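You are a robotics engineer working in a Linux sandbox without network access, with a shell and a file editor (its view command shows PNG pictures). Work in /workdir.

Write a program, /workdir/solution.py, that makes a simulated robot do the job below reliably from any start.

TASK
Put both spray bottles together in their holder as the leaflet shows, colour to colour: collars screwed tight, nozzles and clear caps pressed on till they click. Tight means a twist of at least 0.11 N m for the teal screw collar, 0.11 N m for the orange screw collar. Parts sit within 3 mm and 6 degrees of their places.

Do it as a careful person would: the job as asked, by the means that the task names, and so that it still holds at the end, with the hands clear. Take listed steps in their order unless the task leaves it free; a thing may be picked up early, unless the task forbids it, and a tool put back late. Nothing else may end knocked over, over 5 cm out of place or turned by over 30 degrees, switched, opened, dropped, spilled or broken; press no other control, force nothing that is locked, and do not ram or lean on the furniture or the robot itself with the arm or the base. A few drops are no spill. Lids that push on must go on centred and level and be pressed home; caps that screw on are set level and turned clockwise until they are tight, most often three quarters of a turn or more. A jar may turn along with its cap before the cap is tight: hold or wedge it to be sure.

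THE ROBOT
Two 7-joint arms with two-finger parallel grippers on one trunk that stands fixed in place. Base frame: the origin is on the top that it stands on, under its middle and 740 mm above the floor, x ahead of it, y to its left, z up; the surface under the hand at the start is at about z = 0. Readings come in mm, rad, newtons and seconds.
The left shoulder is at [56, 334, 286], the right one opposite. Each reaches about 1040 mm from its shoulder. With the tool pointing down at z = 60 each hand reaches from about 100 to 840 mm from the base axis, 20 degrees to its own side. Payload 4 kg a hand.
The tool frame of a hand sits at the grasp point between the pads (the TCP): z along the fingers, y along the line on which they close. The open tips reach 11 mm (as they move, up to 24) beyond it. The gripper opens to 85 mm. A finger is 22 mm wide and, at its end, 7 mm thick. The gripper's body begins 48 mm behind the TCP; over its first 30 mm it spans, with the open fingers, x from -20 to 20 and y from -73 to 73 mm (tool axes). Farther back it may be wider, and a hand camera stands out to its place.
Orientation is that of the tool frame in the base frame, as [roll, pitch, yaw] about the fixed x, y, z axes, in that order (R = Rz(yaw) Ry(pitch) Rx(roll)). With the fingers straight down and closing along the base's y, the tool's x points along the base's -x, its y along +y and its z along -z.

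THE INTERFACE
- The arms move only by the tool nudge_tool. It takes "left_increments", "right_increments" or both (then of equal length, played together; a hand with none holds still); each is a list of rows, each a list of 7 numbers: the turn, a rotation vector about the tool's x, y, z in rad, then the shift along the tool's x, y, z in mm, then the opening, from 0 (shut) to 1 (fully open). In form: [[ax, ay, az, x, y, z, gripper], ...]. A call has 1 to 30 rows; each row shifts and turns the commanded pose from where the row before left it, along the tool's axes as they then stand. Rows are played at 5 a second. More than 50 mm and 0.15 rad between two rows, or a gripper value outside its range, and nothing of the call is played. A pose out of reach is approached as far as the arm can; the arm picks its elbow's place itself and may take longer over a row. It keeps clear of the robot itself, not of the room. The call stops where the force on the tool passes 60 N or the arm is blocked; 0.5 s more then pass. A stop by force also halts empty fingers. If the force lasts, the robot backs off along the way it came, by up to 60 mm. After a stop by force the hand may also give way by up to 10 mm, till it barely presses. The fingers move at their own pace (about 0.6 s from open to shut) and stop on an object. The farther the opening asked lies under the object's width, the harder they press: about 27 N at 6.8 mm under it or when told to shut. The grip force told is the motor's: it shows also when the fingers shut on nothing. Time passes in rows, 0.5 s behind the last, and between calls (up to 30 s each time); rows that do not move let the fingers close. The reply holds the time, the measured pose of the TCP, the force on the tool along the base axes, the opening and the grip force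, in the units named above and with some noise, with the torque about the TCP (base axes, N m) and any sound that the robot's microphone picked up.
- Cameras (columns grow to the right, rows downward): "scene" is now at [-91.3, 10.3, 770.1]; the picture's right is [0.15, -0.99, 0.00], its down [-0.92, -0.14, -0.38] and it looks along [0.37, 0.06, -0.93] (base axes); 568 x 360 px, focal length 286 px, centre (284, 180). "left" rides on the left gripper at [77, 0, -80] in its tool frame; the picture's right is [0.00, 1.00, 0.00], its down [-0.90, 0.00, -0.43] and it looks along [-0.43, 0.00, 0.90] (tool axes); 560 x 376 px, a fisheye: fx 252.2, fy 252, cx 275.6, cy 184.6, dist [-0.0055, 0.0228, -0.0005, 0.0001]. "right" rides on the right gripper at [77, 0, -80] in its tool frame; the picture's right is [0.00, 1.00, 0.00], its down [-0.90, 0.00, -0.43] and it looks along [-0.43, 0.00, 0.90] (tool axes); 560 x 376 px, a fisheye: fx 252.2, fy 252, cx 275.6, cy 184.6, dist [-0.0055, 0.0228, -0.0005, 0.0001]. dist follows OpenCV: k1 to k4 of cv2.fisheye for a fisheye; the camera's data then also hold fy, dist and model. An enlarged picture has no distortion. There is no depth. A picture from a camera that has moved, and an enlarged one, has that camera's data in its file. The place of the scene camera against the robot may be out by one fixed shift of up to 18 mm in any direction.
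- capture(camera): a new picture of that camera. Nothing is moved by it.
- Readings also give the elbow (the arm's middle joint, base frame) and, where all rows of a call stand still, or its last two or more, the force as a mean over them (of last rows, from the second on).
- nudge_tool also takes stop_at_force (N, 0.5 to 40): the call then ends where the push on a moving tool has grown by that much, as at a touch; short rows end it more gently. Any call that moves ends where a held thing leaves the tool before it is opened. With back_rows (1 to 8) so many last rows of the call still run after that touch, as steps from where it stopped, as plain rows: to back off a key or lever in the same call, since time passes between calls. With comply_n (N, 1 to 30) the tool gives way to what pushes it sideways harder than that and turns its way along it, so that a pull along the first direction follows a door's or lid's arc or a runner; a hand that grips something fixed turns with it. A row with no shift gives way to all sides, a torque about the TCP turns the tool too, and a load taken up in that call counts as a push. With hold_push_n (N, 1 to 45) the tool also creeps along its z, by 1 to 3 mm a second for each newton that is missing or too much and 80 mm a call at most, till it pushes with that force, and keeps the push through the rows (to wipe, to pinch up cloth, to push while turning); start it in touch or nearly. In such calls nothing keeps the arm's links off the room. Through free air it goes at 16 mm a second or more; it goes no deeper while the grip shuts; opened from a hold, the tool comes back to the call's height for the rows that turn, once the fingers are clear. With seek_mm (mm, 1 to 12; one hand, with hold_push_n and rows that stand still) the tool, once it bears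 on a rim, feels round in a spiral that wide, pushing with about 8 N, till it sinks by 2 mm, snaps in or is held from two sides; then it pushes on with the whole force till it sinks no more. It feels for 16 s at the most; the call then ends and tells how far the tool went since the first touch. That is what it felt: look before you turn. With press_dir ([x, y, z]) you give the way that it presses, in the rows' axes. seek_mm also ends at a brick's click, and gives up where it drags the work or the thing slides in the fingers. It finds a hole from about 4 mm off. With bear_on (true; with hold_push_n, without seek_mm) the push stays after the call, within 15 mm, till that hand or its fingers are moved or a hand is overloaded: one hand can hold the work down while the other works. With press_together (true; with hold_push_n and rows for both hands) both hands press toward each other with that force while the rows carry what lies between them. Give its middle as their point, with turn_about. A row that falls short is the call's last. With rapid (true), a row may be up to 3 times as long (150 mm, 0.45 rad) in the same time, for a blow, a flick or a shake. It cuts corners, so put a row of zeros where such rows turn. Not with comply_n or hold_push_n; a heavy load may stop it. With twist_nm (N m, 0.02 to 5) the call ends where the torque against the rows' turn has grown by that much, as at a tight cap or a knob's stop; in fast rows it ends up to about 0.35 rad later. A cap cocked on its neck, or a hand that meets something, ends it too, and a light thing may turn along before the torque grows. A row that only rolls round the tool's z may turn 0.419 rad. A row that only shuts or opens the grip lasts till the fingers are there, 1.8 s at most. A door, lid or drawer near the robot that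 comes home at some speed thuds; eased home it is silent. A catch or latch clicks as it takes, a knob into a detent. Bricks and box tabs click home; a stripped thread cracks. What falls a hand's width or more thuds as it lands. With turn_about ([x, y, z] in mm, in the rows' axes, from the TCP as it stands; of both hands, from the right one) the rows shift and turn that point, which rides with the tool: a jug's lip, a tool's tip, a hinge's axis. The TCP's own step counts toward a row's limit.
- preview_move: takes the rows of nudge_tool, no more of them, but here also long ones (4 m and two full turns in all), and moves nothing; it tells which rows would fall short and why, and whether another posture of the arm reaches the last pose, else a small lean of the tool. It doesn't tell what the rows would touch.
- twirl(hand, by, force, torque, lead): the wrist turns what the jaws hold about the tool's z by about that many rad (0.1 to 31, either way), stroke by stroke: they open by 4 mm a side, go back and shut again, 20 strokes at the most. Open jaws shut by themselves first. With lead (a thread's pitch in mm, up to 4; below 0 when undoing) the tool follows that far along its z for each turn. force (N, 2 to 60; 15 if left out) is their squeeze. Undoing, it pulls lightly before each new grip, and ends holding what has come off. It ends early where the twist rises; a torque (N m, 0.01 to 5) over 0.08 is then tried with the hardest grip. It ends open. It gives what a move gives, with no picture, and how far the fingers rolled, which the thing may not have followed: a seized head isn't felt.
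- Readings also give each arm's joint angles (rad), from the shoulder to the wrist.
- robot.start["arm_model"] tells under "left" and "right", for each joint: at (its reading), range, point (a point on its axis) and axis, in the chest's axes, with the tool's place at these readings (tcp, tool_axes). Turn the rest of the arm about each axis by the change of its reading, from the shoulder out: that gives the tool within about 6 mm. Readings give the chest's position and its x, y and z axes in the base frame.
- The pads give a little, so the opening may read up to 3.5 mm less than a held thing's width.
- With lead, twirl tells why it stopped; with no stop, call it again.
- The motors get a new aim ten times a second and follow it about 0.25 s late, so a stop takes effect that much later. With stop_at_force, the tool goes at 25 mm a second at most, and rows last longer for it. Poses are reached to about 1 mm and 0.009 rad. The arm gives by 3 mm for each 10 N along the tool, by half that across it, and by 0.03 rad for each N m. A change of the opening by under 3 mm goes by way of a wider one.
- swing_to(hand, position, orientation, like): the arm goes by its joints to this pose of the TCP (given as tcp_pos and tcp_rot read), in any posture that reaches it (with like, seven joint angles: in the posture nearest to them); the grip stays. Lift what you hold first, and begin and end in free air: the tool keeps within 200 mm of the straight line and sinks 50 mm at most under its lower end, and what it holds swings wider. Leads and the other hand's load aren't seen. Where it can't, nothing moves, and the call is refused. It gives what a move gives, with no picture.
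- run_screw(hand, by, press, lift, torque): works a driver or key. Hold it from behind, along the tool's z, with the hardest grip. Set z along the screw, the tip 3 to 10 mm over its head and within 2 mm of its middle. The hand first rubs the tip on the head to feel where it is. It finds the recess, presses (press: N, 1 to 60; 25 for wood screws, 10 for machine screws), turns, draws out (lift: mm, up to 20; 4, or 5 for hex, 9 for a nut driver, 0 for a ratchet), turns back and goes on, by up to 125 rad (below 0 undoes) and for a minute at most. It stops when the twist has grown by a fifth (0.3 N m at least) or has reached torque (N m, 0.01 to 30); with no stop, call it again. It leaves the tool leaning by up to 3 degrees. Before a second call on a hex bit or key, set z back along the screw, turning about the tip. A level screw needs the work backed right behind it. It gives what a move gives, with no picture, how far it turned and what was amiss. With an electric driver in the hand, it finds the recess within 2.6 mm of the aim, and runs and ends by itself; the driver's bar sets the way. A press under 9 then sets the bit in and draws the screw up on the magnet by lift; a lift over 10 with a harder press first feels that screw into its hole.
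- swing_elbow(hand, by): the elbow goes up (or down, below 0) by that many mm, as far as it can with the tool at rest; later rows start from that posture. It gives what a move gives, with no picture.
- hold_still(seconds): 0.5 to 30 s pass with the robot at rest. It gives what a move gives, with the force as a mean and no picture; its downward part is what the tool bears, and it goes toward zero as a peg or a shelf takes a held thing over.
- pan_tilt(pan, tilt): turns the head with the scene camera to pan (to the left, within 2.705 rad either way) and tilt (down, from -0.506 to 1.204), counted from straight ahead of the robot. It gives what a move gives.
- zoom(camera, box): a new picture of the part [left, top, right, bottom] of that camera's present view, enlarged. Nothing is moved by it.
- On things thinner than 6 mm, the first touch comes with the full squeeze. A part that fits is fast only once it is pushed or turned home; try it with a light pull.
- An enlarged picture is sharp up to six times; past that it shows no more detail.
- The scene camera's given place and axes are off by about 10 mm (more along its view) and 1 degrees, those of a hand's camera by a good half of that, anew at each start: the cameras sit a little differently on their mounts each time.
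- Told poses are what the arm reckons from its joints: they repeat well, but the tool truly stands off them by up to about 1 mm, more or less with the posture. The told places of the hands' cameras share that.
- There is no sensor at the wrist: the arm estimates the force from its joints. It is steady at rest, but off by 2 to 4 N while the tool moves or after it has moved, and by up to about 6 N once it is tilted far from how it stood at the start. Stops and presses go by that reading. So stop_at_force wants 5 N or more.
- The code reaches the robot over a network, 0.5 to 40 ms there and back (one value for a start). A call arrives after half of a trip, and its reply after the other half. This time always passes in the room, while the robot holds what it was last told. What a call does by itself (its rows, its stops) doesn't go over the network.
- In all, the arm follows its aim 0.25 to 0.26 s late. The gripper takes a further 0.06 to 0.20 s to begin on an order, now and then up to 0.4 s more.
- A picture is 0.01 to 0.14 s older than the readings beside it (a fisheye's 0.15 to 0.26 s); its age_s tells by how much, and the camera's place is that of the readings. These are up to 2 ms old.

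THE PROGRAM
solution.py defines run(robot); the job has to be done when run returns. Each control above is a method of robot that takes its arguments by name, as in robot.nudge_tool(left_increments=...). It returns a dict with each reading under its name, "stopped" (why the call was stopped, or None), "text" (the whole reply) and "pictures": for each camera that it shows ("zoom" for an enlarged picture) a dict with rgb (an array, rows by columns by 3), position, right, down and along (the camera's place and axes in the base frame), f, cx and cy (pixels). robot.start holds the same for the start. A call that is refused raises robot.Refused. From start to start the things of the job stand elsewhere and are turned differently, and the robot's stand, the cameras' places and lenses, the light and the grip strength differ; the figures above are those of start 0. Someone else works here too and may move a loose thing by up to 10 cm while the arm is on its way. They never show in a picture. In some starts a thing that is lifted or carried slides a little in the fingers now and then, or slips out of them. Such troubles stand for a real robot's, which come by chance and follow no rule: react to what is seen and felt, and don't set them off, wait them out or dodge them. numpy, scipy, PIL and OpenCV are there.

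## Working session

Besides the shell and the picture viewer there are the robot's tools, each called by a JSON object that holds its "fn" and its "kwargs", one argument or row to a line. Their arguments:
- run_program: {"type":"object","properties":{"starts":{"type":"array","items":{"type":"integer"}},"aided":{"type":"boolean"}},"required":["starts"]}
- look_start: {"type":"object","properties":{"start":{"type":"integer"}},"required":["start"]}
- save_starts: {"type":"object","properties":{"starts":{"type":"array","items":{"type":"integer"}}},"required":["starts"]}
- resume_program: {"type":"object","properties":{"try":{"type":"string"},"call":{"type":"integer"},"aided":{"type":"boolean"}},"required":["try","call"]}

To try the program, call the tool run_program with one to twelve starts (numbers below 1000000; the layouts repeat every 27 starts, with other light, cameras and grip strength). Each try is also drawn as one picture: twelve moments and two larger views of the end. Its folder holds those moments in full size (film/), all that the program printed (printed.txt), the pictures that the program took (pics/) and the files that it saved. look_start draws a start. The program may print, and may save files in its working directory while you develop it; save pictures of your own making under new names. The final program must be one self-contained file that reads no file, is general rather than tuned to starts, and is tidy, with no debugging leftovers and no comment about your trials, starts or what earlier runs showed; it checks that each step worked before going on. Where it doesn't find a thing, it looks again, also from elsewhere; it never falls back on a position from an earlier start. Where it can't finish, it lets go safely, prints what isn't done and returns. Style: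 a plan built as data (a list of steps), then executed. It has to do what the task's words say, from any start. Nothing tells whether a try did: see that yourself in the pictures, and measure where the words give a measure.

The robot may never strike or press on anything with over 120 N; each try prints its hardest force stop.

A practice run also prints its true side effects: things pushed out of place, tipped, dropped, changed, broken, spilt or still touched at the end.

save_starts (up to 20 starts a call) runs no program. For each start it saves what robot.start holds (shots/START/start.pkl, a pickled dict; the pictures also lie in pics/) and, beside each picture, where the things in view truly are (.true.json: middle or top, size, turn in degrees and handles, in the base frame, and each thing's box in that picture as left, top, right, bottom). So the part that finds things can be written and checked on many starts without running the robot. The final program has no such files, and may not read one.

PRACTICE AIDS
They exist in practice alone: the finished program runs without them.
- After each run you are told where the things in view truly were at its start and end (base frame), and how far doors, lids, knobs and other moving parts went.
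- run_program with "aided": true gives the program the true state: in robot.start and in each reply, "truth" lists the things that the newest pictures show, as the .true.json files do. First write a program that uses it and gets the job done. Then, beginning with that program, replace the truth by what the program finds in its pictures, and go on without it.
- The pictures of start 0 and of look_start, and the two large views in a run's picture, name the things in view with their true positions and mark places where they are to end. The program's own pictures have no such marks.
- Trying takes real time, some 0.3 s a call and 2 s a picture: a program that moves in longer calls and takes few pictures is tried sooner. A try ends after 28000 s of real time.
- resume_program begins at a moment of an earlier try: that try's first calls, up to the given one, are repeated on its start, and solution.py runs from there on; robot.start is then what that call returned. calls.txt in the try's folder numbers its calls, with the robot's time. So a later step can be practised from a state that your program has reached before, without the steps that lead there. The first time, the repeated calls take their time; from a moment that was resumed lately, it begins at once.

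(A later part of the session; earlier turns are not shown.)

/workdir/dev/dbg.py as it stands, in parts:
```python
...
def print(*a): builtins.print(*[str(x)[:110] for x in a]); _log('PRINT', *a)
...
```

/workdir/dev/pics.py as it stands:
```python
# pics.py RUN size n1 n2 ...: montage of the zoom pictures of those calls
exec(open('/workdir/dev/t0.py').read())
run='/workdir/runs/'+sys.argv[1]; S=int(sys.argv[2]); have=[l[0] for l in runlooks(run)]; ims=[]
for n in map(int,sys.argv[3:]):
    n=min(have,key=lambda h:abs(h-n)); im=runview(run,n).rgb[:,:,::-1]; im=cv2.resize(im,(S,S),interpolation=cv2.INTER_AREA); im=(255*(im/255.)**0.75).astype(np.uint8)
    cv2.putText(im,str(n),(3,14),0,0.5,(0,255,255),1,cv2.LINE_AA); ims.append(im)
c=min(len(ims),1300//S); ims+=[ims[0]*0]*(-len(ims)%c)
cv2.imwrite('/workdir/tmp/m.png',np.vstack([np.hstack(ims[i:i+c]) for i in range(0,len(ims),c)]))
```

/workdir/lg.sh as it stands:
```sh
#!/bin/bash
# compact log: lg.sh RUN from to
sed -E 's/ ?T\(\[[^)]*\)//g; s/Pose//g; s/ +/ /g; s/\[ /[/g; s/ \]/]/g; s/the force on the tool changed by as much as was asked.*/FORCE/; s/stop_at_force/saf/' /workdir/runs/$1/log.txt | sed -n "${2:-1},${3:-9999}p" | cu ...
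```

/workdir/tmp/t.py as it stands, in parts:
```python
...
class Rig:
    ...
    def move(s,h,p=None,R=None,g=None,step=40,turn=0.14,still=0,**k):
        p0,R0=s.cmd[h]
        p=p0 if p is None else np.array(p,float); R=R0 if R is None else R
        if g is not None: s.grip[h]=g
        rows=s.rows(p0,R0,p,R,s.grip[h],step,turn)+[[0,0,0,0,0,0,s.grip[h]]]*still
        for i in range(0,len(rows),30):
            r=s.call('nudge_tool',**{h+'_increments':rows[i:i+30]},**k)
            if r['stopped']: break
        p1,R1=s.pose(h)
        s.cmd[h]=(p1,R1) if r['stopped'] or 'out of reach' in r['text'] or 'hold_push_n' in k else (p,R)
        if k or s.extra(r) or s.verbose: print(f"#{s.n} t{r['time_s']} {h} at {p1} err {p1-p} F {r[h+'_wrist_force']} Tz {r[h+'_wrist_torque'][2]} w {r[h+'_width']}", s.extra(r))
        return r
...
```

```bash
cd /workdir && for r in 029_start5 029_start7; do ./lg.sh $r 1 9999 260 | grep "twist_nm\|hold_push\|STEP s\|Top112\|Top120" | sed -E "s/ w [0-9.]+ g [0-9.]+//; s/\(left hand.*//; s/\(right hand.*//; s/\{'twist_nm': 0.16\}/TW/; s/'hold_push_n'/P/" | cut -c1-110; done; python3 dev/pics.py 029_start7 300 754 755 758 800 719
```

```text
 67.0 #50 === STEP stand the teal bottle in the teal ring real 116
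 126.6 #86 === STEP stand the orange bottle in the orange ring real 199
 312.7 #224 === STEP set the teal collar on the teal bottle real 482
 357.1 #253 right [287.4 -5. 135.] F [-0.9, -1.4, 4.7] {P: 5} 
 368.7 #262 look_at_stack right teal Top120.0 ([288.76 -9.4 119.84] t0.4 h117 s0.70)
 368.7 #262 === STEP screw the teal collar tight real 565
 392.5 #275 look_at_stack right teal Top120.0 ([289.54 -10.39 119.45] t1.3 h-59 s0.71)
 402.9 #281 right [289.8 -10. 128.4] F [1.7, 0.7, -1.7] TW ['stopped in row 6 
 413.2 #288 right [290. -10.1 128.9] F [-0.6, -1.9, 0.1] TW ['stopped in row 5 
 423.3 #295 right [289.5 -10. 128.7] F [0.3, -2.1, -2.0] TW ['stopped in row 3 
 438.7 #303 right [289.8 -9.9 128.] F [-0.7, -1.2, -1.8] TW ['stopped in row 6 
 453.2 #311 right [289.9 -10.7 127.1] F [-0.1, -0.3, 0.2] TW ['stopped in row 15 
 467.9 #319 right [289.5 -10.4 127.1] F [0.6, -1.0, 0.6] TW ['stopped in row 12 
 477.9 #327 right [289. -10.3 129.1] F [0.2, -0.6, -0.9] TW ['stopped in row 3 
 491.7 #335 right [289.6 -10.3 128.4] F [-0.5, -0.3, -1.3] TW ['stopped in row 7 
 505.4 #343 right [289.3 -9.9 127.3] F [0.3, -1.0, -1.4] TW 
 514.8 #350 right [288.4 -10.1 128.3] F [-0.1, 0.8, -0.9] TW ['stopped in row 3 
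 526.2 #357 right [288.3 -10.7 127.9] F [-2.5, -2.5, 0.0] TW ['stopped in row 3 
 537.3 #364 right [287.9 -9.6 128.] F [-1.3, -1.0, -0.7] TW ['stopped in row 4 
 551.3 #372 right [289.3 -10.7 128.4] F [-0.1, -1.7, 0.1] TW ['stopped in row 5 
 568.4 #385 look_at_stack left teal Top112.5 ([289.6 -10.74 111.85] t0.7 h-23 s0.66)
 568.4 #385 === STEP set the orange collar on the orange bottle real 1020
 603.1 #411 left [290.9 -101.2 135.5] F [1.5, 1.1, 4.9] {P: 5} 
 614.3 #420 look_at_stack left orange Top120.0 ([289.8 -100.77 120.29] t1.0 h-117 s0.67)
 614.3 #420 === STEP screw the orange collar tight real 1083
 637.3 #433 look_at_stack left orange Top120.0 ([289.1 -101.93 120.75] t0.5 h90 s0.70)
 650.5 #439 left [289.1 -102.1 126.9] F [-1.1, 2.9, -1.0] TW 
 664.0 #446 left [289.2 -101.7 127.2] F [-2.0, 1.0, -0.3] TW 
 680.7 #455 left [289.3 -101.9 127.2] F [-0.5, 1.7, -0.3] TW 
 692.1 #462 left [290.2 -101.3 128.8] F [1.1, 0.9, 0.4] TW ['stopped in row 6 
 702.7 #469 left [289.8 -101.3 128.6] F [1.4, -0.7, 1.5] TW ['stopped in row 3 
 714.2 #476 left [289.5 -101.1 128.9] F [0.7, 1.9, 0.9] TW ['stopped in row 3 
 727.8 #484 left [290.3 -101. 128.1] F [-0.7, 0.2, 0.1] TW ['stopped in row 5 
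 742.3 #494 left [288.8 -101.6 127.9] F [1.5, -1.5, -0.1] TW ['stopped in row 5 
 755.5 #502 left [290.5 -100.3 128.8] F [1.5, 0.7, -1.1] TW ['stopped in row 5 
 768.2 #510 left [288.5 -102.2 127.6] F [1.6, -0.7, 0.0] TW ['stopped in row 5 
 781.2 #518 left [289.6 -101.5 128.3] F [1.7, 1.1, 0.4] TW ['stopped in row 4 
 794.6 #526 left [289.3 -101.2 128.3] F [0.2, -1.2, 0.9] TW ['stopped in row 4 
 808.9 #536 left [288.7 -101.7 128.4] F [0.7, 0.8, -0.4] TW ['stopped in row 4 
 831.0 #549 look_at_stack right orange Top112.5 ([290.28 -100.51 112.81] t2.5 h-143 s0.58)
 898.7 #600 right [289.5 -8.8 153.2] F [-1.5, -0.5, 12.9] {P: 13} ['heard: snap']
 956.2 #637 right [290.1 -99.8 154.4] F [-0.2, 0.1, 12.2] {P: 13} ['heard: snap']
 996.0 #668 look_at_stack right teal Top112.5 ([289.82 -9.91 112.68] t0.2 h114 s0.46)
1001.5 #672 right [290.4 -8.9 152.] F [-1.9, -1.1, 13.4] {P: 13} ['heard: snap']
1059.6 #712 look_at_stack left orange Top112.5 ([292.49 -100.15 113.01] t0.3 h99 s0.38)
1065.2 #716 left [292.8 -100.7 152.7] F [-0.4, 2.9, 12.2] {P: 13} ['heard: snap']
 66.2 #50 === STEP stand the teal bottle in the teal ring real 120
 127.3 #86 === STEP stand the orange bottle in the orange ring real 210
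 311.9 #224 === STEP set the teal collar on the teal bottle real 497
 346.1 #251 right [288.8 40. 139.3] F [-1.0, -0.9, 0.8] {P: 5} 
 350.8 #255 right [288.4 41.3 140.6] F [-0.8, -0.4, 4.2] {P: 5} 
 357.1 #261 right [288.9 40.2 134.7] F [-0.2, -1.1, 4.7] {P: 5} 
 368.3 #270 look_at_stack right teal Top120.0 ([288.57 41.04 119.79] t0.8 h34 s0.73)
 368.3 #270 === STEP screw the teal collar tight real 592
 391.3 #283 look_at_stack right teal Top120.0 ([288.5 40.19 120.03] t0.6 h-13 s0.61)
 403.7 #289 right [288.7 40.6 126.8] F [0.5, -0.2, 0.2] TW 
 417.1 #296 right [288.6 40.9 127.3] F [1.1, 1.6, 0.6] TW 
 430.5 #303 right [288.7 40.9 128.3] F [1.2, -0.5, 0.1] TW 
 442.4 #312 right [288.8 40.5 128.2] F [-0.4, -0.5, 0.4] TW ['stopped in row 7 
 451.9 #319 right [286.6 40.6 127.6] F [0.1, -1.2, 1.1] TW ['stopped in row 3 
 463.1 #326 right [287.3 40.7 128.6] F [-0.1, -0.6, 1.3] TW ['stopped in row 4 
 477.0 #334 right [287.2 41. 127.9] F [0.4, 0.0, 0.4] TW ['stopped in row 5 
 489.9 #342 right [286.2 41.4 129.] F [-0.2, -0.1, 0.0] TW ['stopped in row 5 
 503.0 #350 right [287.6 40.2 128.] F [0.9, -1.2, 0.8] TW ['stopped in row 5 
 515.9 #358 right [286.2 41.3 127.6] F [-1.0, -0.3, 0.5] TW ['stopped in row 5 
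 529.2 #366 right [287.5 39.8 128.4] F [2.1, -0.9, 0.0] TW ['stopped in row 5 
 546.1 #379 look_at_stack left teal Top112.5 ([289.25 38.57 111.42] t1.1 h-55 s0.63)
 546.1 #379 === STEP set the orange collar on the orange bottle real 1129
 584.7 #406 right [287.9 -49.9 139.7] F [0.2, -0.3, 0.3] {P: 5} 
 589.4 #410 right [288.6 -49.8 135.6] F [-0.9, -1.9, 4.2] {P: 5} 
 599.9 #419 look_at_stack right orange Top120.0 ([288.71 -48.97 119.73] t1.0 h-9 s0.64)
 599.9 #419 === STEP screw the orange collar tight real 1195
 621.0 #431 look_at_stack left orange Top120.0 ([288.05 -51.37 120.52] t0.3 h59 s0.71)
 634.1 #437 left [289.1 -51.1 127.4] F [1.0, 0.7, 1.1] TW 
 647.2 #444 left [289.5 -51.5 128.4] F [-2.8, 3.0, -0.1] TW 
 662.0 #453 left [290.2 -52. 127.3] F [-0.2, 3.9, 0.9] TW 
 673.9 #462 left [288.7 -50.3 127.8] F [-2.1, 0.5, 0.3] TW ['stopped in row 6 
 684.5 #469 left [288.6 -49.9 128.5] F [-2.4, 1.0, 0.8] TW ['stopped in row 3 
 696.0 #476 left [288.8 -51.4 128.5] F [0.1, 2.1, 0.4] TW ['stopped in row 3 
 710.6 #484 left [288.1 -51. 128.6] F [-1.8, 0.6, 2.1] TW ['stopped in row 5 
 724.0 #492 left [289. -50.4 128.5] F [-0.4, 0.6, -1.2] TW ['stopped in row 5 
 737.6 #500 left [287.7 -51.3 128.7] F [-0.7, 0.3, 1.3] TW ['stopped in row 5 
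 750.8 #508 left [287.7 -51.3 128.3] F [-1.6, 0.0, 0.6] TW ['stopped in row 5 
 764.0 #516 left [289.3 -50.3 127.8] F [-1.2, 1.3, 1.2] TW ['stopped in row 5 
 777.2 #524 left [288.4 -51. 128.6] F [1.1, 1.7, -0.1] TW ['stopped in row 5 
 790.3 #532 left [287.7 -51.2 128.3] F [0.6, -0.9, 0.7] TW ['stopped in row 5 
 812.5 #545 look_at_stack right orange Top112.5 ([289.95 -49.4 112.25] t0.9 h-24 s0.59)
 852.2 #572 left [290.2 40.1 152.7] F [-1.8, 1.1, 9.1] {P: 13} ['heard: snap']
1034.1 #687 right [289.4 -48.2 153.6] F [-1.0, -2.4, 12.2] {P: 13} ['heard: snap']
1078.1 #718 look_at_stack right teal Top112.5 ([290.18 40.38 112.55] t0.1 h-115 s0.46)
1083.8 #722 right [289.4 41.1 157.1] F [-0.6, -2.1, 14.1] {P: 13} ['heard: snap']
1132.4 #754 look_at_stack left orange Top112.5 ([290.09 -50.15 113.23] t0.2 h159 s0.37)
1193.6 #799 look_at_stack left orange Top112.5 ([290.24 -50.29 113.41] t0.3 h159 s0.38)
1199.3 #803 left [290.7 -50.4 157.1] F [-2.6, 1.8, 13.2] {P: 13} 
1205.6 #809 left [290.1 -50.5 157.2] F [-1.8, 0.6, 13.0] {P: 13} 
1211.9 #815 left [290.6 -50.2 152.2] F [-2.6, 2.3, 10.4] {P: 13} ['heard: snap']
```

View /workdir/tmp/m.png

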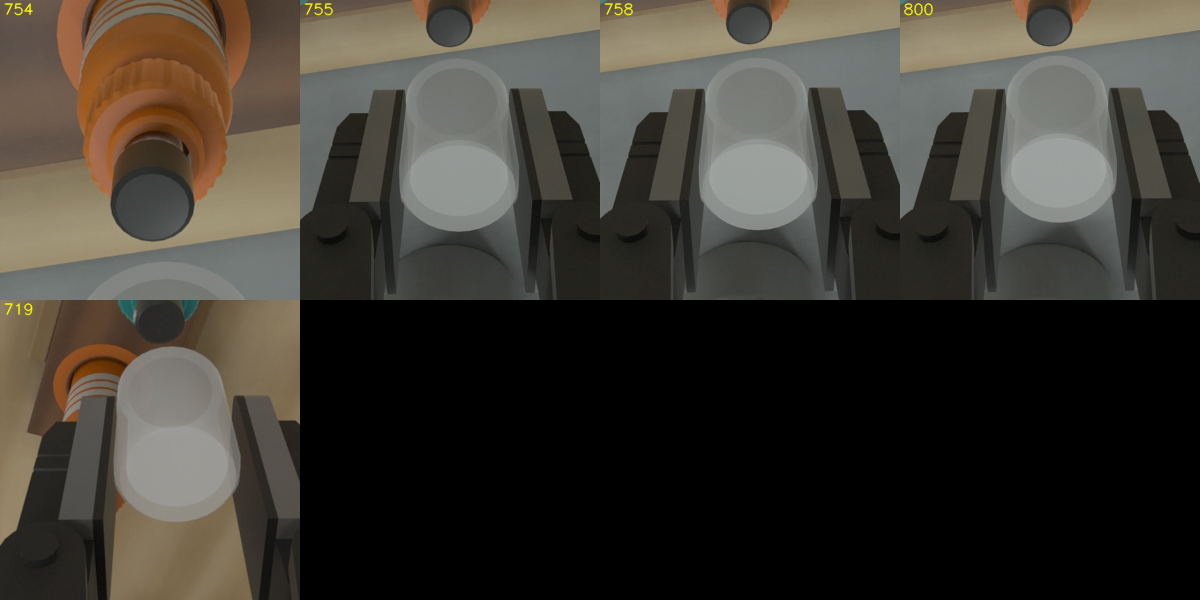

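```bash
cd /workdir && cat > dev/inhand.py <<'E'
import re,sys,numpy as np,glob
np.set_printoptions(precision=1,suppress=True)
for run in sys.argv[1:]:
  for d in sorted(glob.glob(f'/workdir/runs/{run}*')):
    out=[]
    for l in open(d+'/log.txt'):
        if 'look_at_load' not in l: continue
        P=[(np.array(m[0].split(),float),float(m[1]),float(m[2])) for m in re.findall(r'Pose\(\[([^\]]*)\] t([\d.]+) h\S+ s([\d.]+)',l)]
        T=[(np.array(eval(m[0])),m[1]) for m in re.findall(r'T\((\[[^\]]*\]) t(\w+)',l)]
        if not T: continue
        t=min(T,key=lambda t:np.linalg.norm(t[0]-P[2][0]))
        err=t[0]-P[2][0]; dz=P[1][0][2]-P[0][0][2]
        out.append('%s z%.0f fit%+.1f true%+.1f exy%.1f t%.0f/%s s%.2f'%(l.split()[1],P[0][0][2],dz,dz-err[2],np.hypot(*err[:2]),P[2][1],t[1],P[1][2]))
    print(d[-10:],' | '.join(out))
E
python3 dev/inhand.py 029 022
```

```text
029_start3 #74 z30 fit+0.5 true-0.5 exy0.2 t0/0 s0.68 | #110 z30 fit-0.6 true+0.3 exy1.3 t1/0 s0.52 | #146 z61 fit-0.2 true-0.4 exy0.4 t1/1 s0.41 | #198 z61 fit-0.0 true-0.4 exy0.7 t0/0 s0.46 | #268 z16 fit-0.2 true-1.1 exy0.7 t0/1 s0.37 | #298 z15 fit-0.7 true-1.1 exy2.4 t1/0 s0.40 | #433 z16 fit-1.3 true-1.5 exy0.4 t2/0 s0.64 | #595 z20 fit-0.9 true-1.2 exy1.1 t1/1 s0.35 | #630 z20 fit-1.2 true-1.5 exy1.4 t1/1 s0.75 | #708 z20 fit-0.8 true-1.1 exy0.9 t0/0 s0.66 | #738 z21 fit-1.4 true-1.2 exy1.1 t1/1 s0.64
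029_start5 #74 z30 fit-0.1 true-0.2 exy0.4 t0/0 s0.70 | #109 z30 fit-0.3 true-0.3 exy0.6 t0/0 s0.66 | #146 z61 fit-0.2 true+0.6 exy1.6 t0/0 s0.48 | #198 z61 fit+0.6 true+0.3 exy0.7 t1/1 s0.52 | #250 z16 fit-1.1 true-1.1 exy0.7 t2/0 s0.66 | #408 z15 fit-0.1 true+0.1 exy1.7 t1/0 s0.51 | #567 z20 fit+0.2 true-0.6 exy1.1 t0/0 s0.77 | #597 z20 fit-0.3 true-0.5 exy0.5 t1/0 s0.75 | #634 z20 fit-0.5 true-0.2 exy0.1 t1/0 s0.75 | #669 z20 fit-0.3 true-1.0 exy0.8 t1/1 s0.70 | #713 z20 fit-0.4 true-0.0 exy1.0 t0/0 s0.69
029_start7 #74 z30 fit+1.3 true+0.4 exy1.1 t0/0 s0.65 | #109 z30 fit+0.8 true-0.5 exy0.8 t0/0 s0.59 | #146 z61 fit+0.0 true+0.0 exy0.9 t0/1 s0.67 | #198 z61 fit+3.8 true+3.2 exy0.5 t1/0 s0.46 | #248 z15 fit-0.5 true-0.3 exy0.5 t1/1 s0.63 | #403 z15 fit+0.2 true+0.7 exy0.2 t1/0 s0.66 | #569 z20 fit-1.8 true-1.7 exy0.7 t1/0 s0.75 | #629 z23 fit-2.8 true-1.8 exy0.8 t99/90 s0.55 | #654 z22 fit-0.5 true-0.1 exy0.2 t91/90 s0.73 | #684 z20 fit+0.1 true-0.6 exy0.2 t1/0 s0.76 | #719 z25 fit-0.6 true-0.1 exy0.3 t0/1 s0.62 | #755 z20 fit-0.4 true-3.8 exy1.0 t9/1 s0.35 | #758 z20 fit-0.2 true-3.2 exy1.1 t10/1 s0.38 | #800 z20 fit-0.2 true-0.8 exy1.2 t0/0 s0.36
022_start0 #61 z13 fit-0.6 true+0.2 exy0.7 t90/90 s0.54 | #86 z4 fit-0.7 true+0.4 exy0.7 t90/90 s0.28 | #88 z3 fit+0.0 true+1.1 exy0.7 t89/90 s0.29 | #117 z30 fit+2.0 true-0.5 exy0.6 t1/1 s0.45 | #152 z30 fit+3.9 true-0.9 exy0.7 t2/1 s0.44 | #188 z61 fit-0.7 true-0.1 exy0.9 t0/1 s0.32 | #225 z61 fit-0.1 true-0.9 exy0.6 t0/1 s0.42 | #260 z15 fit-1.1 true-0.7 exy0.9 t2/2 s0.50 | #272 z14 fit-0.1 true+0.5 exy1.6 t0/4 s0.51 | #362 z15 fit+0.4 true-1.6 exy0.9 t1/1 s0.43 | #374 z15 fit+0.4 true-1.3 exy1.1 t0/1 s0.41 | #386 z16 fit+0.5 true-2.0 exy1.0 t0/2 s0.45 | #486 z20 fit-0.3 true-2.4 exy0.7 t0/1 s0.37 | #517 z21 fit-0.6 true-0.7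 exy1.0 t0/0 s0.80 | #546 z20 fit-0.9 true-0.5 exy1.0 t1/0 s0.59 | #582 z20 fit-0.0 true-1.5 exy0.7 t1/0 s0.33 | #626 z20 fit-0.8 true-2.1 exy0.9 t0/1 s0.32
022_start2 #66 z30 fit-0.9 true+0.2 exy0.5 t0/0 s0.54 | #102 z30 fit-0.2 true-0.1 exy2.4 t1/1 s0.46 | #138 z60 fit-0.6 true-0.5 exy1.0 t1/0 s0.21 | #175 z60 fit+0.4 true-0.4 exy0.0 t1/1 s0.50 | #206 z18 fit+0.3 true-0.1 exy0.1 t1/0 s0.47 | #235 z15 fit+0.3 true-0.9 exy0.6 t1/0 s0.44 | #247 z16 fit+0.1 true-1.7 exy1.0 t0/1 s0.44 | #259 z16 fit-0.1 true-1.7 exy0.9 t1/1 s0.44 | #266 z16 fit-0.3 true-1.6 exy0.6 t0/2 s0.52 | #295 z15 fit+1.9 true-1.2 exy0.4 t0/1 s0.42 | #394 z16 fit-1.2 true-1.2 exy1.0 t1/1 s0.52 | #406 z14 fit-0.2 true+0.9 exy0.3 t0/1 s0.63 | #411 z14 fit-0.2 true-14.0 exy1.0 t2/3 s0.33 | #416 z14 fit+0.3 true-15.6 exy1.3 t0/7 s0.29 | #421 z14 fit+2.6 true-15.4 exy2.1 t4/16 s0.32 | #463 z20 fit-1.6 true-0.3 exy0.6 t1/0 s0.65 | #498 z20 fit-1.9 true-0.3 exy0.7 t1/0 s0.59
022_start3 #66 z30 fit-0.1 true+0.1 exy0.9 t0/0 s0.55 | #102 z31 fit-0.5 true-0.6 exy1.6 t1/1 s0.57 | #138 z61 fit-0.3 true-1.2 exy0.2 t1/0 s0.33 | #175 z61 fit+0.4 true-0.3 exy0.8 t0/1 s0.47 | #218 z18 fit-0.7 true-0.7 exy1.3 t2/0 s0.55 | #247 z15 fit-0.8 true-1.3 exy1.4 t2/2 s0.48 | #259 z15 fit-0.4 true-0.2 exy1.4 t2/2 s0.50 | #271 z14 fit-0.0 true+0.2 exy2.1 t0/3 s0.48 | #278 z14 fit+1.2 true-0.1 exy1.1 t1/2 s0.46 | #308 z15 fit-0.2 true-1.0 exy1.1 t0/1 s0.44 | #320 z15 fit-0.3 true-0.9 exy1.8 t1/1 s0.48 | #332 z14 fit-0.4 true-0.5 exy1.7 t0/1 s0.44 | #339 z14 fit-0.1 true-0.2 exy1.3 t1/2 s0.45 | #368 z15 fit-0.7 true-0.2 exy1.6 t0/0 s0.57 | #380 z14 fit+0.2 true+1.0 exy2.2 t2/1 s0.43 | #392 z14 fit-0.7 true+0.2 exy1.9 t1/0 s0.48 | #399 z14 fit-0.0 true+0.7 exy1.8 t0/1 s0.58 | #428 z15 fit-0.9 true-0.3 exy2.3 t1/0 s0.50 | #440 z14 fit-0.2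 true+0.6 exy2.6 t0/1 s0.45 | #452 z14 fit+0.2 true+0.8 exy2.4 t2/1 s0.44 | #459 z14 fit-0.2 true+0.0 exy1.8 t1/1 s0.54 | #489 z15 fit-1.0 true-1.1 exy0.6 t2/0 s0.66 | #586 z19 fit-0.2 true-0.5 exy1.5 t1/0 s0.67 | #617 z19 fit+0.2 true-0.4 exy0.9 t0/0 s0.43 | #646 z20 fit+0.3 true-1.0 exy0.9 t1/1 s0.57
022_start4 #66 z30 fit-0.5 true+0.4 exy0.6 t0/1 s0.56 | #101 z30 fit-0.2 true+0.3 exy0.5 t0/1 s0.56 | #138 z61 fit-0.0 true+0.2 exy0.7 t0/1 s0.30 | #175 z60 fit-0.5 true-0.2 exy0.9 t0/0 s0.45 | #211 z16 fit+0.3 true-1.1 exy0.2 t1/0 s0.40 | #223 z16 fit-0.2 true-2.1 exy0.4 t1/1 s0.40 | #235 z16 fit+0.2 true-1.7 exy0.9 t0/0 s0.39 | #242 z16 fit+2.0 true-1.5 exy0.1 t1/0 s0.41 | #273 z15 fit-1.0 true-0.5 exy1.4 t2/0 s0.63 | #285 z14 fit-0.3 true+0.7 exy0.9 t0/2 s0.62 | #297 z14 fit+0.1 true+1.2 exy1.1 t1/1 s0.56 | #302 z14 fit+1.5 true-16.6 exy2.7 t3/2 s0.34 | #308 z15 fit+0.6 true-17.9 exy2.5 t0/0 s0.32 | #313 z16 fit-0.5 true-18.4 exy3.1 t1/0 s0.34 | #318 z15 fit+0.4 true-18.5 exy2.2 t1/0 s0.33 | #323 z16 fit-0.3 true-18.2 exy2.1 t0/1 s0.32 | #328 z16 fit+0.3 true-18.6 exy1.3 t0/3 s0.35 | #333 z16 fit-0.1 true-18.6 exy1.4 t1/3 s0.32 | #338 z16 fit-0.4 true-18.2 exy1.5 t1/4 s0.32 | #343 z15 fit+1.7 true-18.5 exy0.3 t1/6 s0.33 | #349 z17 fit-0.7 true-19.5 exy0.2 t1/6 s0.32 | #354 z16 fit+8.1 true-19.5 exy0.7 t1/7 s0.34 | #360 z24 fit+2.8 true-27.7 exy0.8 t1/5 s0.36
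022_start5 #66 z30 fit+0.0 true+0.4 exy0.4 t0/0 s0.51 | #101 z30 fit+0.2 true-0.1 exy0.5 t0/0 s0.64 | #138 z61 fit-0.2 true+0.4 exy2.2 t0/0 s0.32 | #175 z61 fit-0.9 true-0.0 exy0.7 t0/1 s0.49 | #212 z15 fit-0.9 true-0.3 exy0.7 t1/0 s0.54 | #224 z14 fit-0.1 true+0.5 exy0.3 t1/1 s0.49 | #236 z14 fit+0.1 true+1.1 exy0.3 t0/2 s0.56 | #243 z14 fit+1.1 true+0.3 exy0.5 t1/2 s0.51 | #274 z15 fit-0.7 true-0.2 exy1.9 t0/0 s0.45 | #286 z14 fit-0.1 true+0.5 exy2.0 t1/0 s0.49 | #298 z14 fit+0.0 true+0.1 exy1.9 t0/1 s0.50 | #305 z14 fit+0.2 true-0.1 exy1.7 t2/1 s0.44 | #334 z15 fit-0.2 true+0.3 exy1.2 t2/0 s0.44 | #346 z15 fit-0.4 true-0.4 exy1.2 t2/0 s0.46 | #358 z15 fit-0.0 true-0.2 exy1.5 t1/1 s0.43 | #365 z15 fit+0.4 true+0.1 exy1.1 t1/2 s0.49 | #394 z15 fit-0.5 true+0.3 exy1.6 t1/0 s0.47 | #406 z15 fit-0.1 true+0.9 exy2.4 t0/1 s0.52 | #418 z15 fit-0.1 true+0.7 exy2.0 t2/1 s0.46 | #425 z15 fit-0.3 true+0.7 exy2.5 t2/1 s0.43 | #454 z15 fit-0.7 true+0.2 exy1.7 t1/0 s0.44 | #466 z14 fit+0.1 true+0.2 exy1.8 t1/1 s0.41 | #478 z14 fit+0.0 true+1.1 exy2.0 t1/0 s0.48 | #485 z14 fit-0.6 true+0.1 exy2.0 t1/1 s0.44 | #514 z15 fit-0.3 true+0.2 exy1.8 t1/0 s0.46 | #526 z14 fit+0.1 true+0.3 exy2.1 t1/1 s0.48 | #538 z14 fit-0.3 true+0.2 exy2.5 t1/2 s0.49 | #545 z14 fit-0.3 true-0.4 exy2.1 t0/1 s0.44 | #574 z15 fit-0.2 true-0.1 exy1.5 t1/0 s0.41 | #586 z15 fit-0.5 true+0.1 exy2.3 t1/1 s0.59 | #598 z14 fit+0.0 true+0.3 exy1.6 t1/0 s0.47 | #605 z14 fit+0.2 true+0.6 exy2.0 t1/1 s0.53 | #634 z15 fit-0.2 true-0.7 exy2.1 t1/0 s0.42 | #648 z15 fit-0.4 true+0.0 exy2.1 t0/1 s0.43 | #660 z15 fit-0.2 true-0.3 exy2.3 t1/1 s0.48 | #667 z15 fit+0.2 true+0.7 exy1.6 t1/2 s0.47 | #696 z15 fit-0.5 true-0.2 exy1.6 t0/0 s0.55 | #708 z15 fit+0.1 true+0.3 exy1.8 t0/0 s0.51 | #720 z15 fit-0.0 true-0.1 exy1.8 t1/0 s0.51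 | #727 z15 fit+0.2 true+0.7 exy2.4 t1/1 s0.56 | #756 z15 fit+0.0 true-0.1 exy2.2 t1/0 s0.47 | #768 z15 fit-0.3 true-0.3 exy2.1 t0/0 s0.53 | #780 z15 fit-0.3 true+0.3 exy1.4 t0/0 s0.52 | #787 z14 fit+0.1 true+0.4 exy2.3 t2/0 s0.47
022_start6 #66 z30 fit-0.4 true-0.1 exy0.4 t0/0 s0.48 | #102 z30 fit-0.2 true+0.4 exy0.9 t1/0 s0.49 | #138 z61 fit-0.2 true-0.1 exy0.9 t0/0 s0.37 | #175 z61 fit-0.7 true-0.9 exy0.7 t1/0 s0.24 | #210 z15 fit-0.4 true-3.9 exy1.1 t0/0 s0.39 | #299 z15 fit-0.6 true-1.1 exy0.4 t1/2 s0.50 | #311 z14 fit-0.5 true-0.1 exy1.0 t0/2 s0.48 | #323 z14 fit-0.1 true+0.1 exy0.8 t0/2 s0.50 | #330 z14 fit-0.4 true+0.0 exy0.3 t0/3 s0.49 | #359 z15 fit-0.4 true+0.2 exy0.4 t0/0 s0.53 | #371 z15 fit-0.1 true-0.1 exy0.7 t1/2 s0.52 | #383 z14 fit-0.0 true+0.4 exy0.9 t1/3 s0.49 | #390 z14 fit+0.8 true+0.9 exy0.7 t2/4 s0.56 | #420 z15 fit-1.3 true-2.3 exy1.0 t1/0 s0.49 | #432 z14 fit-0.2 true-0.9 exy0.5 t0/2 s0.49 | #444 z14 fit-0.3 true-0.2 exy0.5 t0/2 s0.47 | #451 z13 fit-0.8 true-0.0 exy0.5 t0/2 s0.57 | #480 z15 fit-0.6 true-0.6 exy0.4 t1/1 s0.43 | #492 z14 fit-0.4 true-0.6 exy0.7 t1/2 s0.50 | #504 z14 fit-0.9 true-2.7 exy1.0 t0/4 s0.39 | #591 z20 fit-1.2 true-0.6 exy1.1 t1/0 s0.55 | #627 z20 fit-1.7 true-4.6 exy1.3 t1/0 s0.36 | #657 z19 fit+0.2 true-0.3 exy0.4 t0/0 s0.44 | #686 z20 fit-0.3 true-0.8 exy0.9 t0/0 s0.41 | #725 z19 fit-0.2 true-0.7 exy0.2 t0/0 s0.56 | #754 z20 fit-1.0 true-0.1 exy0.9 t2/0 s0.46 | #766 z19 fit-0.2 true+0.8 exy0.7 t1/1 s0.40 | #771 z19 fit-1.1 true-10.6 exy0.9 t3/1 s0.19 | #776 z18 fit+2.9 true-11.6 exy1.2 t2/4 s0.19 | #782 z21 fit+2.2 true-17.5 exy3.7 t1/19 s0.18 | #788 z23 fit+7.2 true-24.0 exy3.1 t0/18 s0.19 | #794 z30 fit-0.4 true-33.5 exy3.9 t2/23 s0.17 | #799 z30 fit-0.1 true-33.5 exy3.9 t4/23 s0.19 | #804 z30 fit+1.8 true-33.6 exy4.8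 t3/30 s0.15 | #810 z31 fit-0.0 true-35.8 exy3.9 t1/28 s0.18
022_start7 #66 z30 fit+1.2 true-0.2 exy0.4 t0/0 s0.63 | #101 z30 fit+0.4 true-0.2 exy0.7 t0/0 s0.58 | #138 z61 fit-1.0 true-0.1 exy0.2 t1/0 s0.22 | #175 z62 fit+0.3 true-0.8 exy0.6 t1/1 s0.42 | #210 z16 fit+0.3 true-0.9 exy0.7 t0/0 s0.48 | #222 z16 fit-0.2 true-0.6 exy0.6 t0/0 s0.58 | #234 z16 fit-0.3 true-3.4 exy0.5 t3/0 s0.35 | #332 z15 fit-0.4 true-0.9 exy1.1 t1/0 s0.48 | #344 z15 fit-0.1 true-0.4 exy1.2 t0/1 s0.52 | #356 z15 fit-0.2 true+0.1 exy0.7 t1/1 s0.60 | #453 z20 fit-1.6 true-1.5 exy1.5 t0/0 s0.48 | #520 z23 fit-1.4 true-0.3 exy2.6 t91/90 s0.64 | #522 z22 fit-0.1 true+1.1 exy2.6 t92/90 s0.64 | #524 z22 fit-0.1 true+1.2 exy2.7 t92/90 s0.61 | #526 z22 fit+0.1 true+1.3 exy2.7 t92/90 s0.67 | #528 z22 fit-0.1 true+1.2 exy2.7 t92/90 s0.63 | #530 z22 fit-0.1 true+1.3 exy2.7 t92/90 s0.62 | #532 z22 fit-0.0 true+1.4 exy2.8 t92/90 s0.62 | #534 z21 fit-0.0 true+1.4 exy2.8 t92/90 s0.63 | #536 z21 fit-0.0 true+1.4 exy2.8 t92/90 s0.63 | #538 z21 fit+0.1 true+1.4 exy2.8 t92/90 s0.68 | #540 z22 fit+0.0 true+1.3 exy2.8 t92/90 s0.69 | #542 z22 fit-0.1 true+1.3 exy2.8 t92/90 s0.65 | #544 z21 fit-0.0 true+1.4 exy2.8 t92/90 s0.64 | #546 z21 fit-0.1 true+1.4 exy2.9 t92/90 s0.62 | #548 z21 fit+0.0 true+1.5 exy2.9 t92/90 s0.63
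022_start8 #61 z30 fit+0.2 true-0.3 exy1.1 t0/0 s0.60 | #90 z30 fit+0.5 true+0.1 exy0.7 t0/0 s0.63 | #102 z30 fit+0.5 true-1.0 exy0.2 t1/0 s0.65 | #133 z29 fit-0.0 true-0.0 exy1.4 t0/0 s0.40 | #163 z30 fit+0.3 true-0.3 exy0.7 t0/0 s0.68 | #200 z61 fit-0.7 true-0.2 exy0.9 t0/0 s0.15 | #237 z61 fit+0.9 true-0.2 exy0.6 t1/0 s0.56 | #272 z15 fit-0.9 true-1.2 exy0.4 t2/0 s0.64 | #284 z14 fit+0.2 true+0.0 exy0.7 t1/2 s0.67 | #382 z15 fit-0.5 true-0.7 exy0.4 t1/0 s0.68 | #394 z14 fit-0.2 true+0.0 exy1.0 t1/1 s0.59 | #406 z14 fit-0.4 true-0.0 exy0.8 t2/1 s0.66 | #413 z14 fit+0.6 true+0.8 exy0.9 t1/1 s0.62 | #442 z15 fit-0.9 true-0.8 exy1.1 t1/2 s0.63 | #454 z14 fit-0.2 true+0.2 exy0.3 t1/1 s0.66 | #466 z14 fit+0.0 true-0.1 exy0.7 t1/2 s0.67 | #473 z14 fit+0.4 true+0.5 exy0.7 t1/2 s0.63 | #514 z15 fit-0.4 true-0.4 exy0.7 t1/0 s0.64 | #526 z14 fit-0.3 true+0.0 exy0.5 t1/0 s0.67 | #538 z14 fit-0.1 true-0.1 exy0.1 t1/1 s0.67 | #545 z14 fit+0.1 true-0.3 exy0.2 t0/1 s0.65 | #574 z15 fit+0.3 true-0.8 exy0.2 t1/0 s0.64 | #586 z16 fit-0.2 true-0.6 exy0.1 t0/1 s0.67 | #598 z15 fit-0.1 true-0.0 exy0.9 t0/1 s0.67 | #605 z15 fit+0.0 true-0.4 exy0.4 t2/1 s0.69 | #634 z20 fit-0.2 true-0.6 exy0.4 t0/0 s0.79 | #669 z20 fit-0.2 true-1.1 exy0.3 t1/0 s0.62
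```

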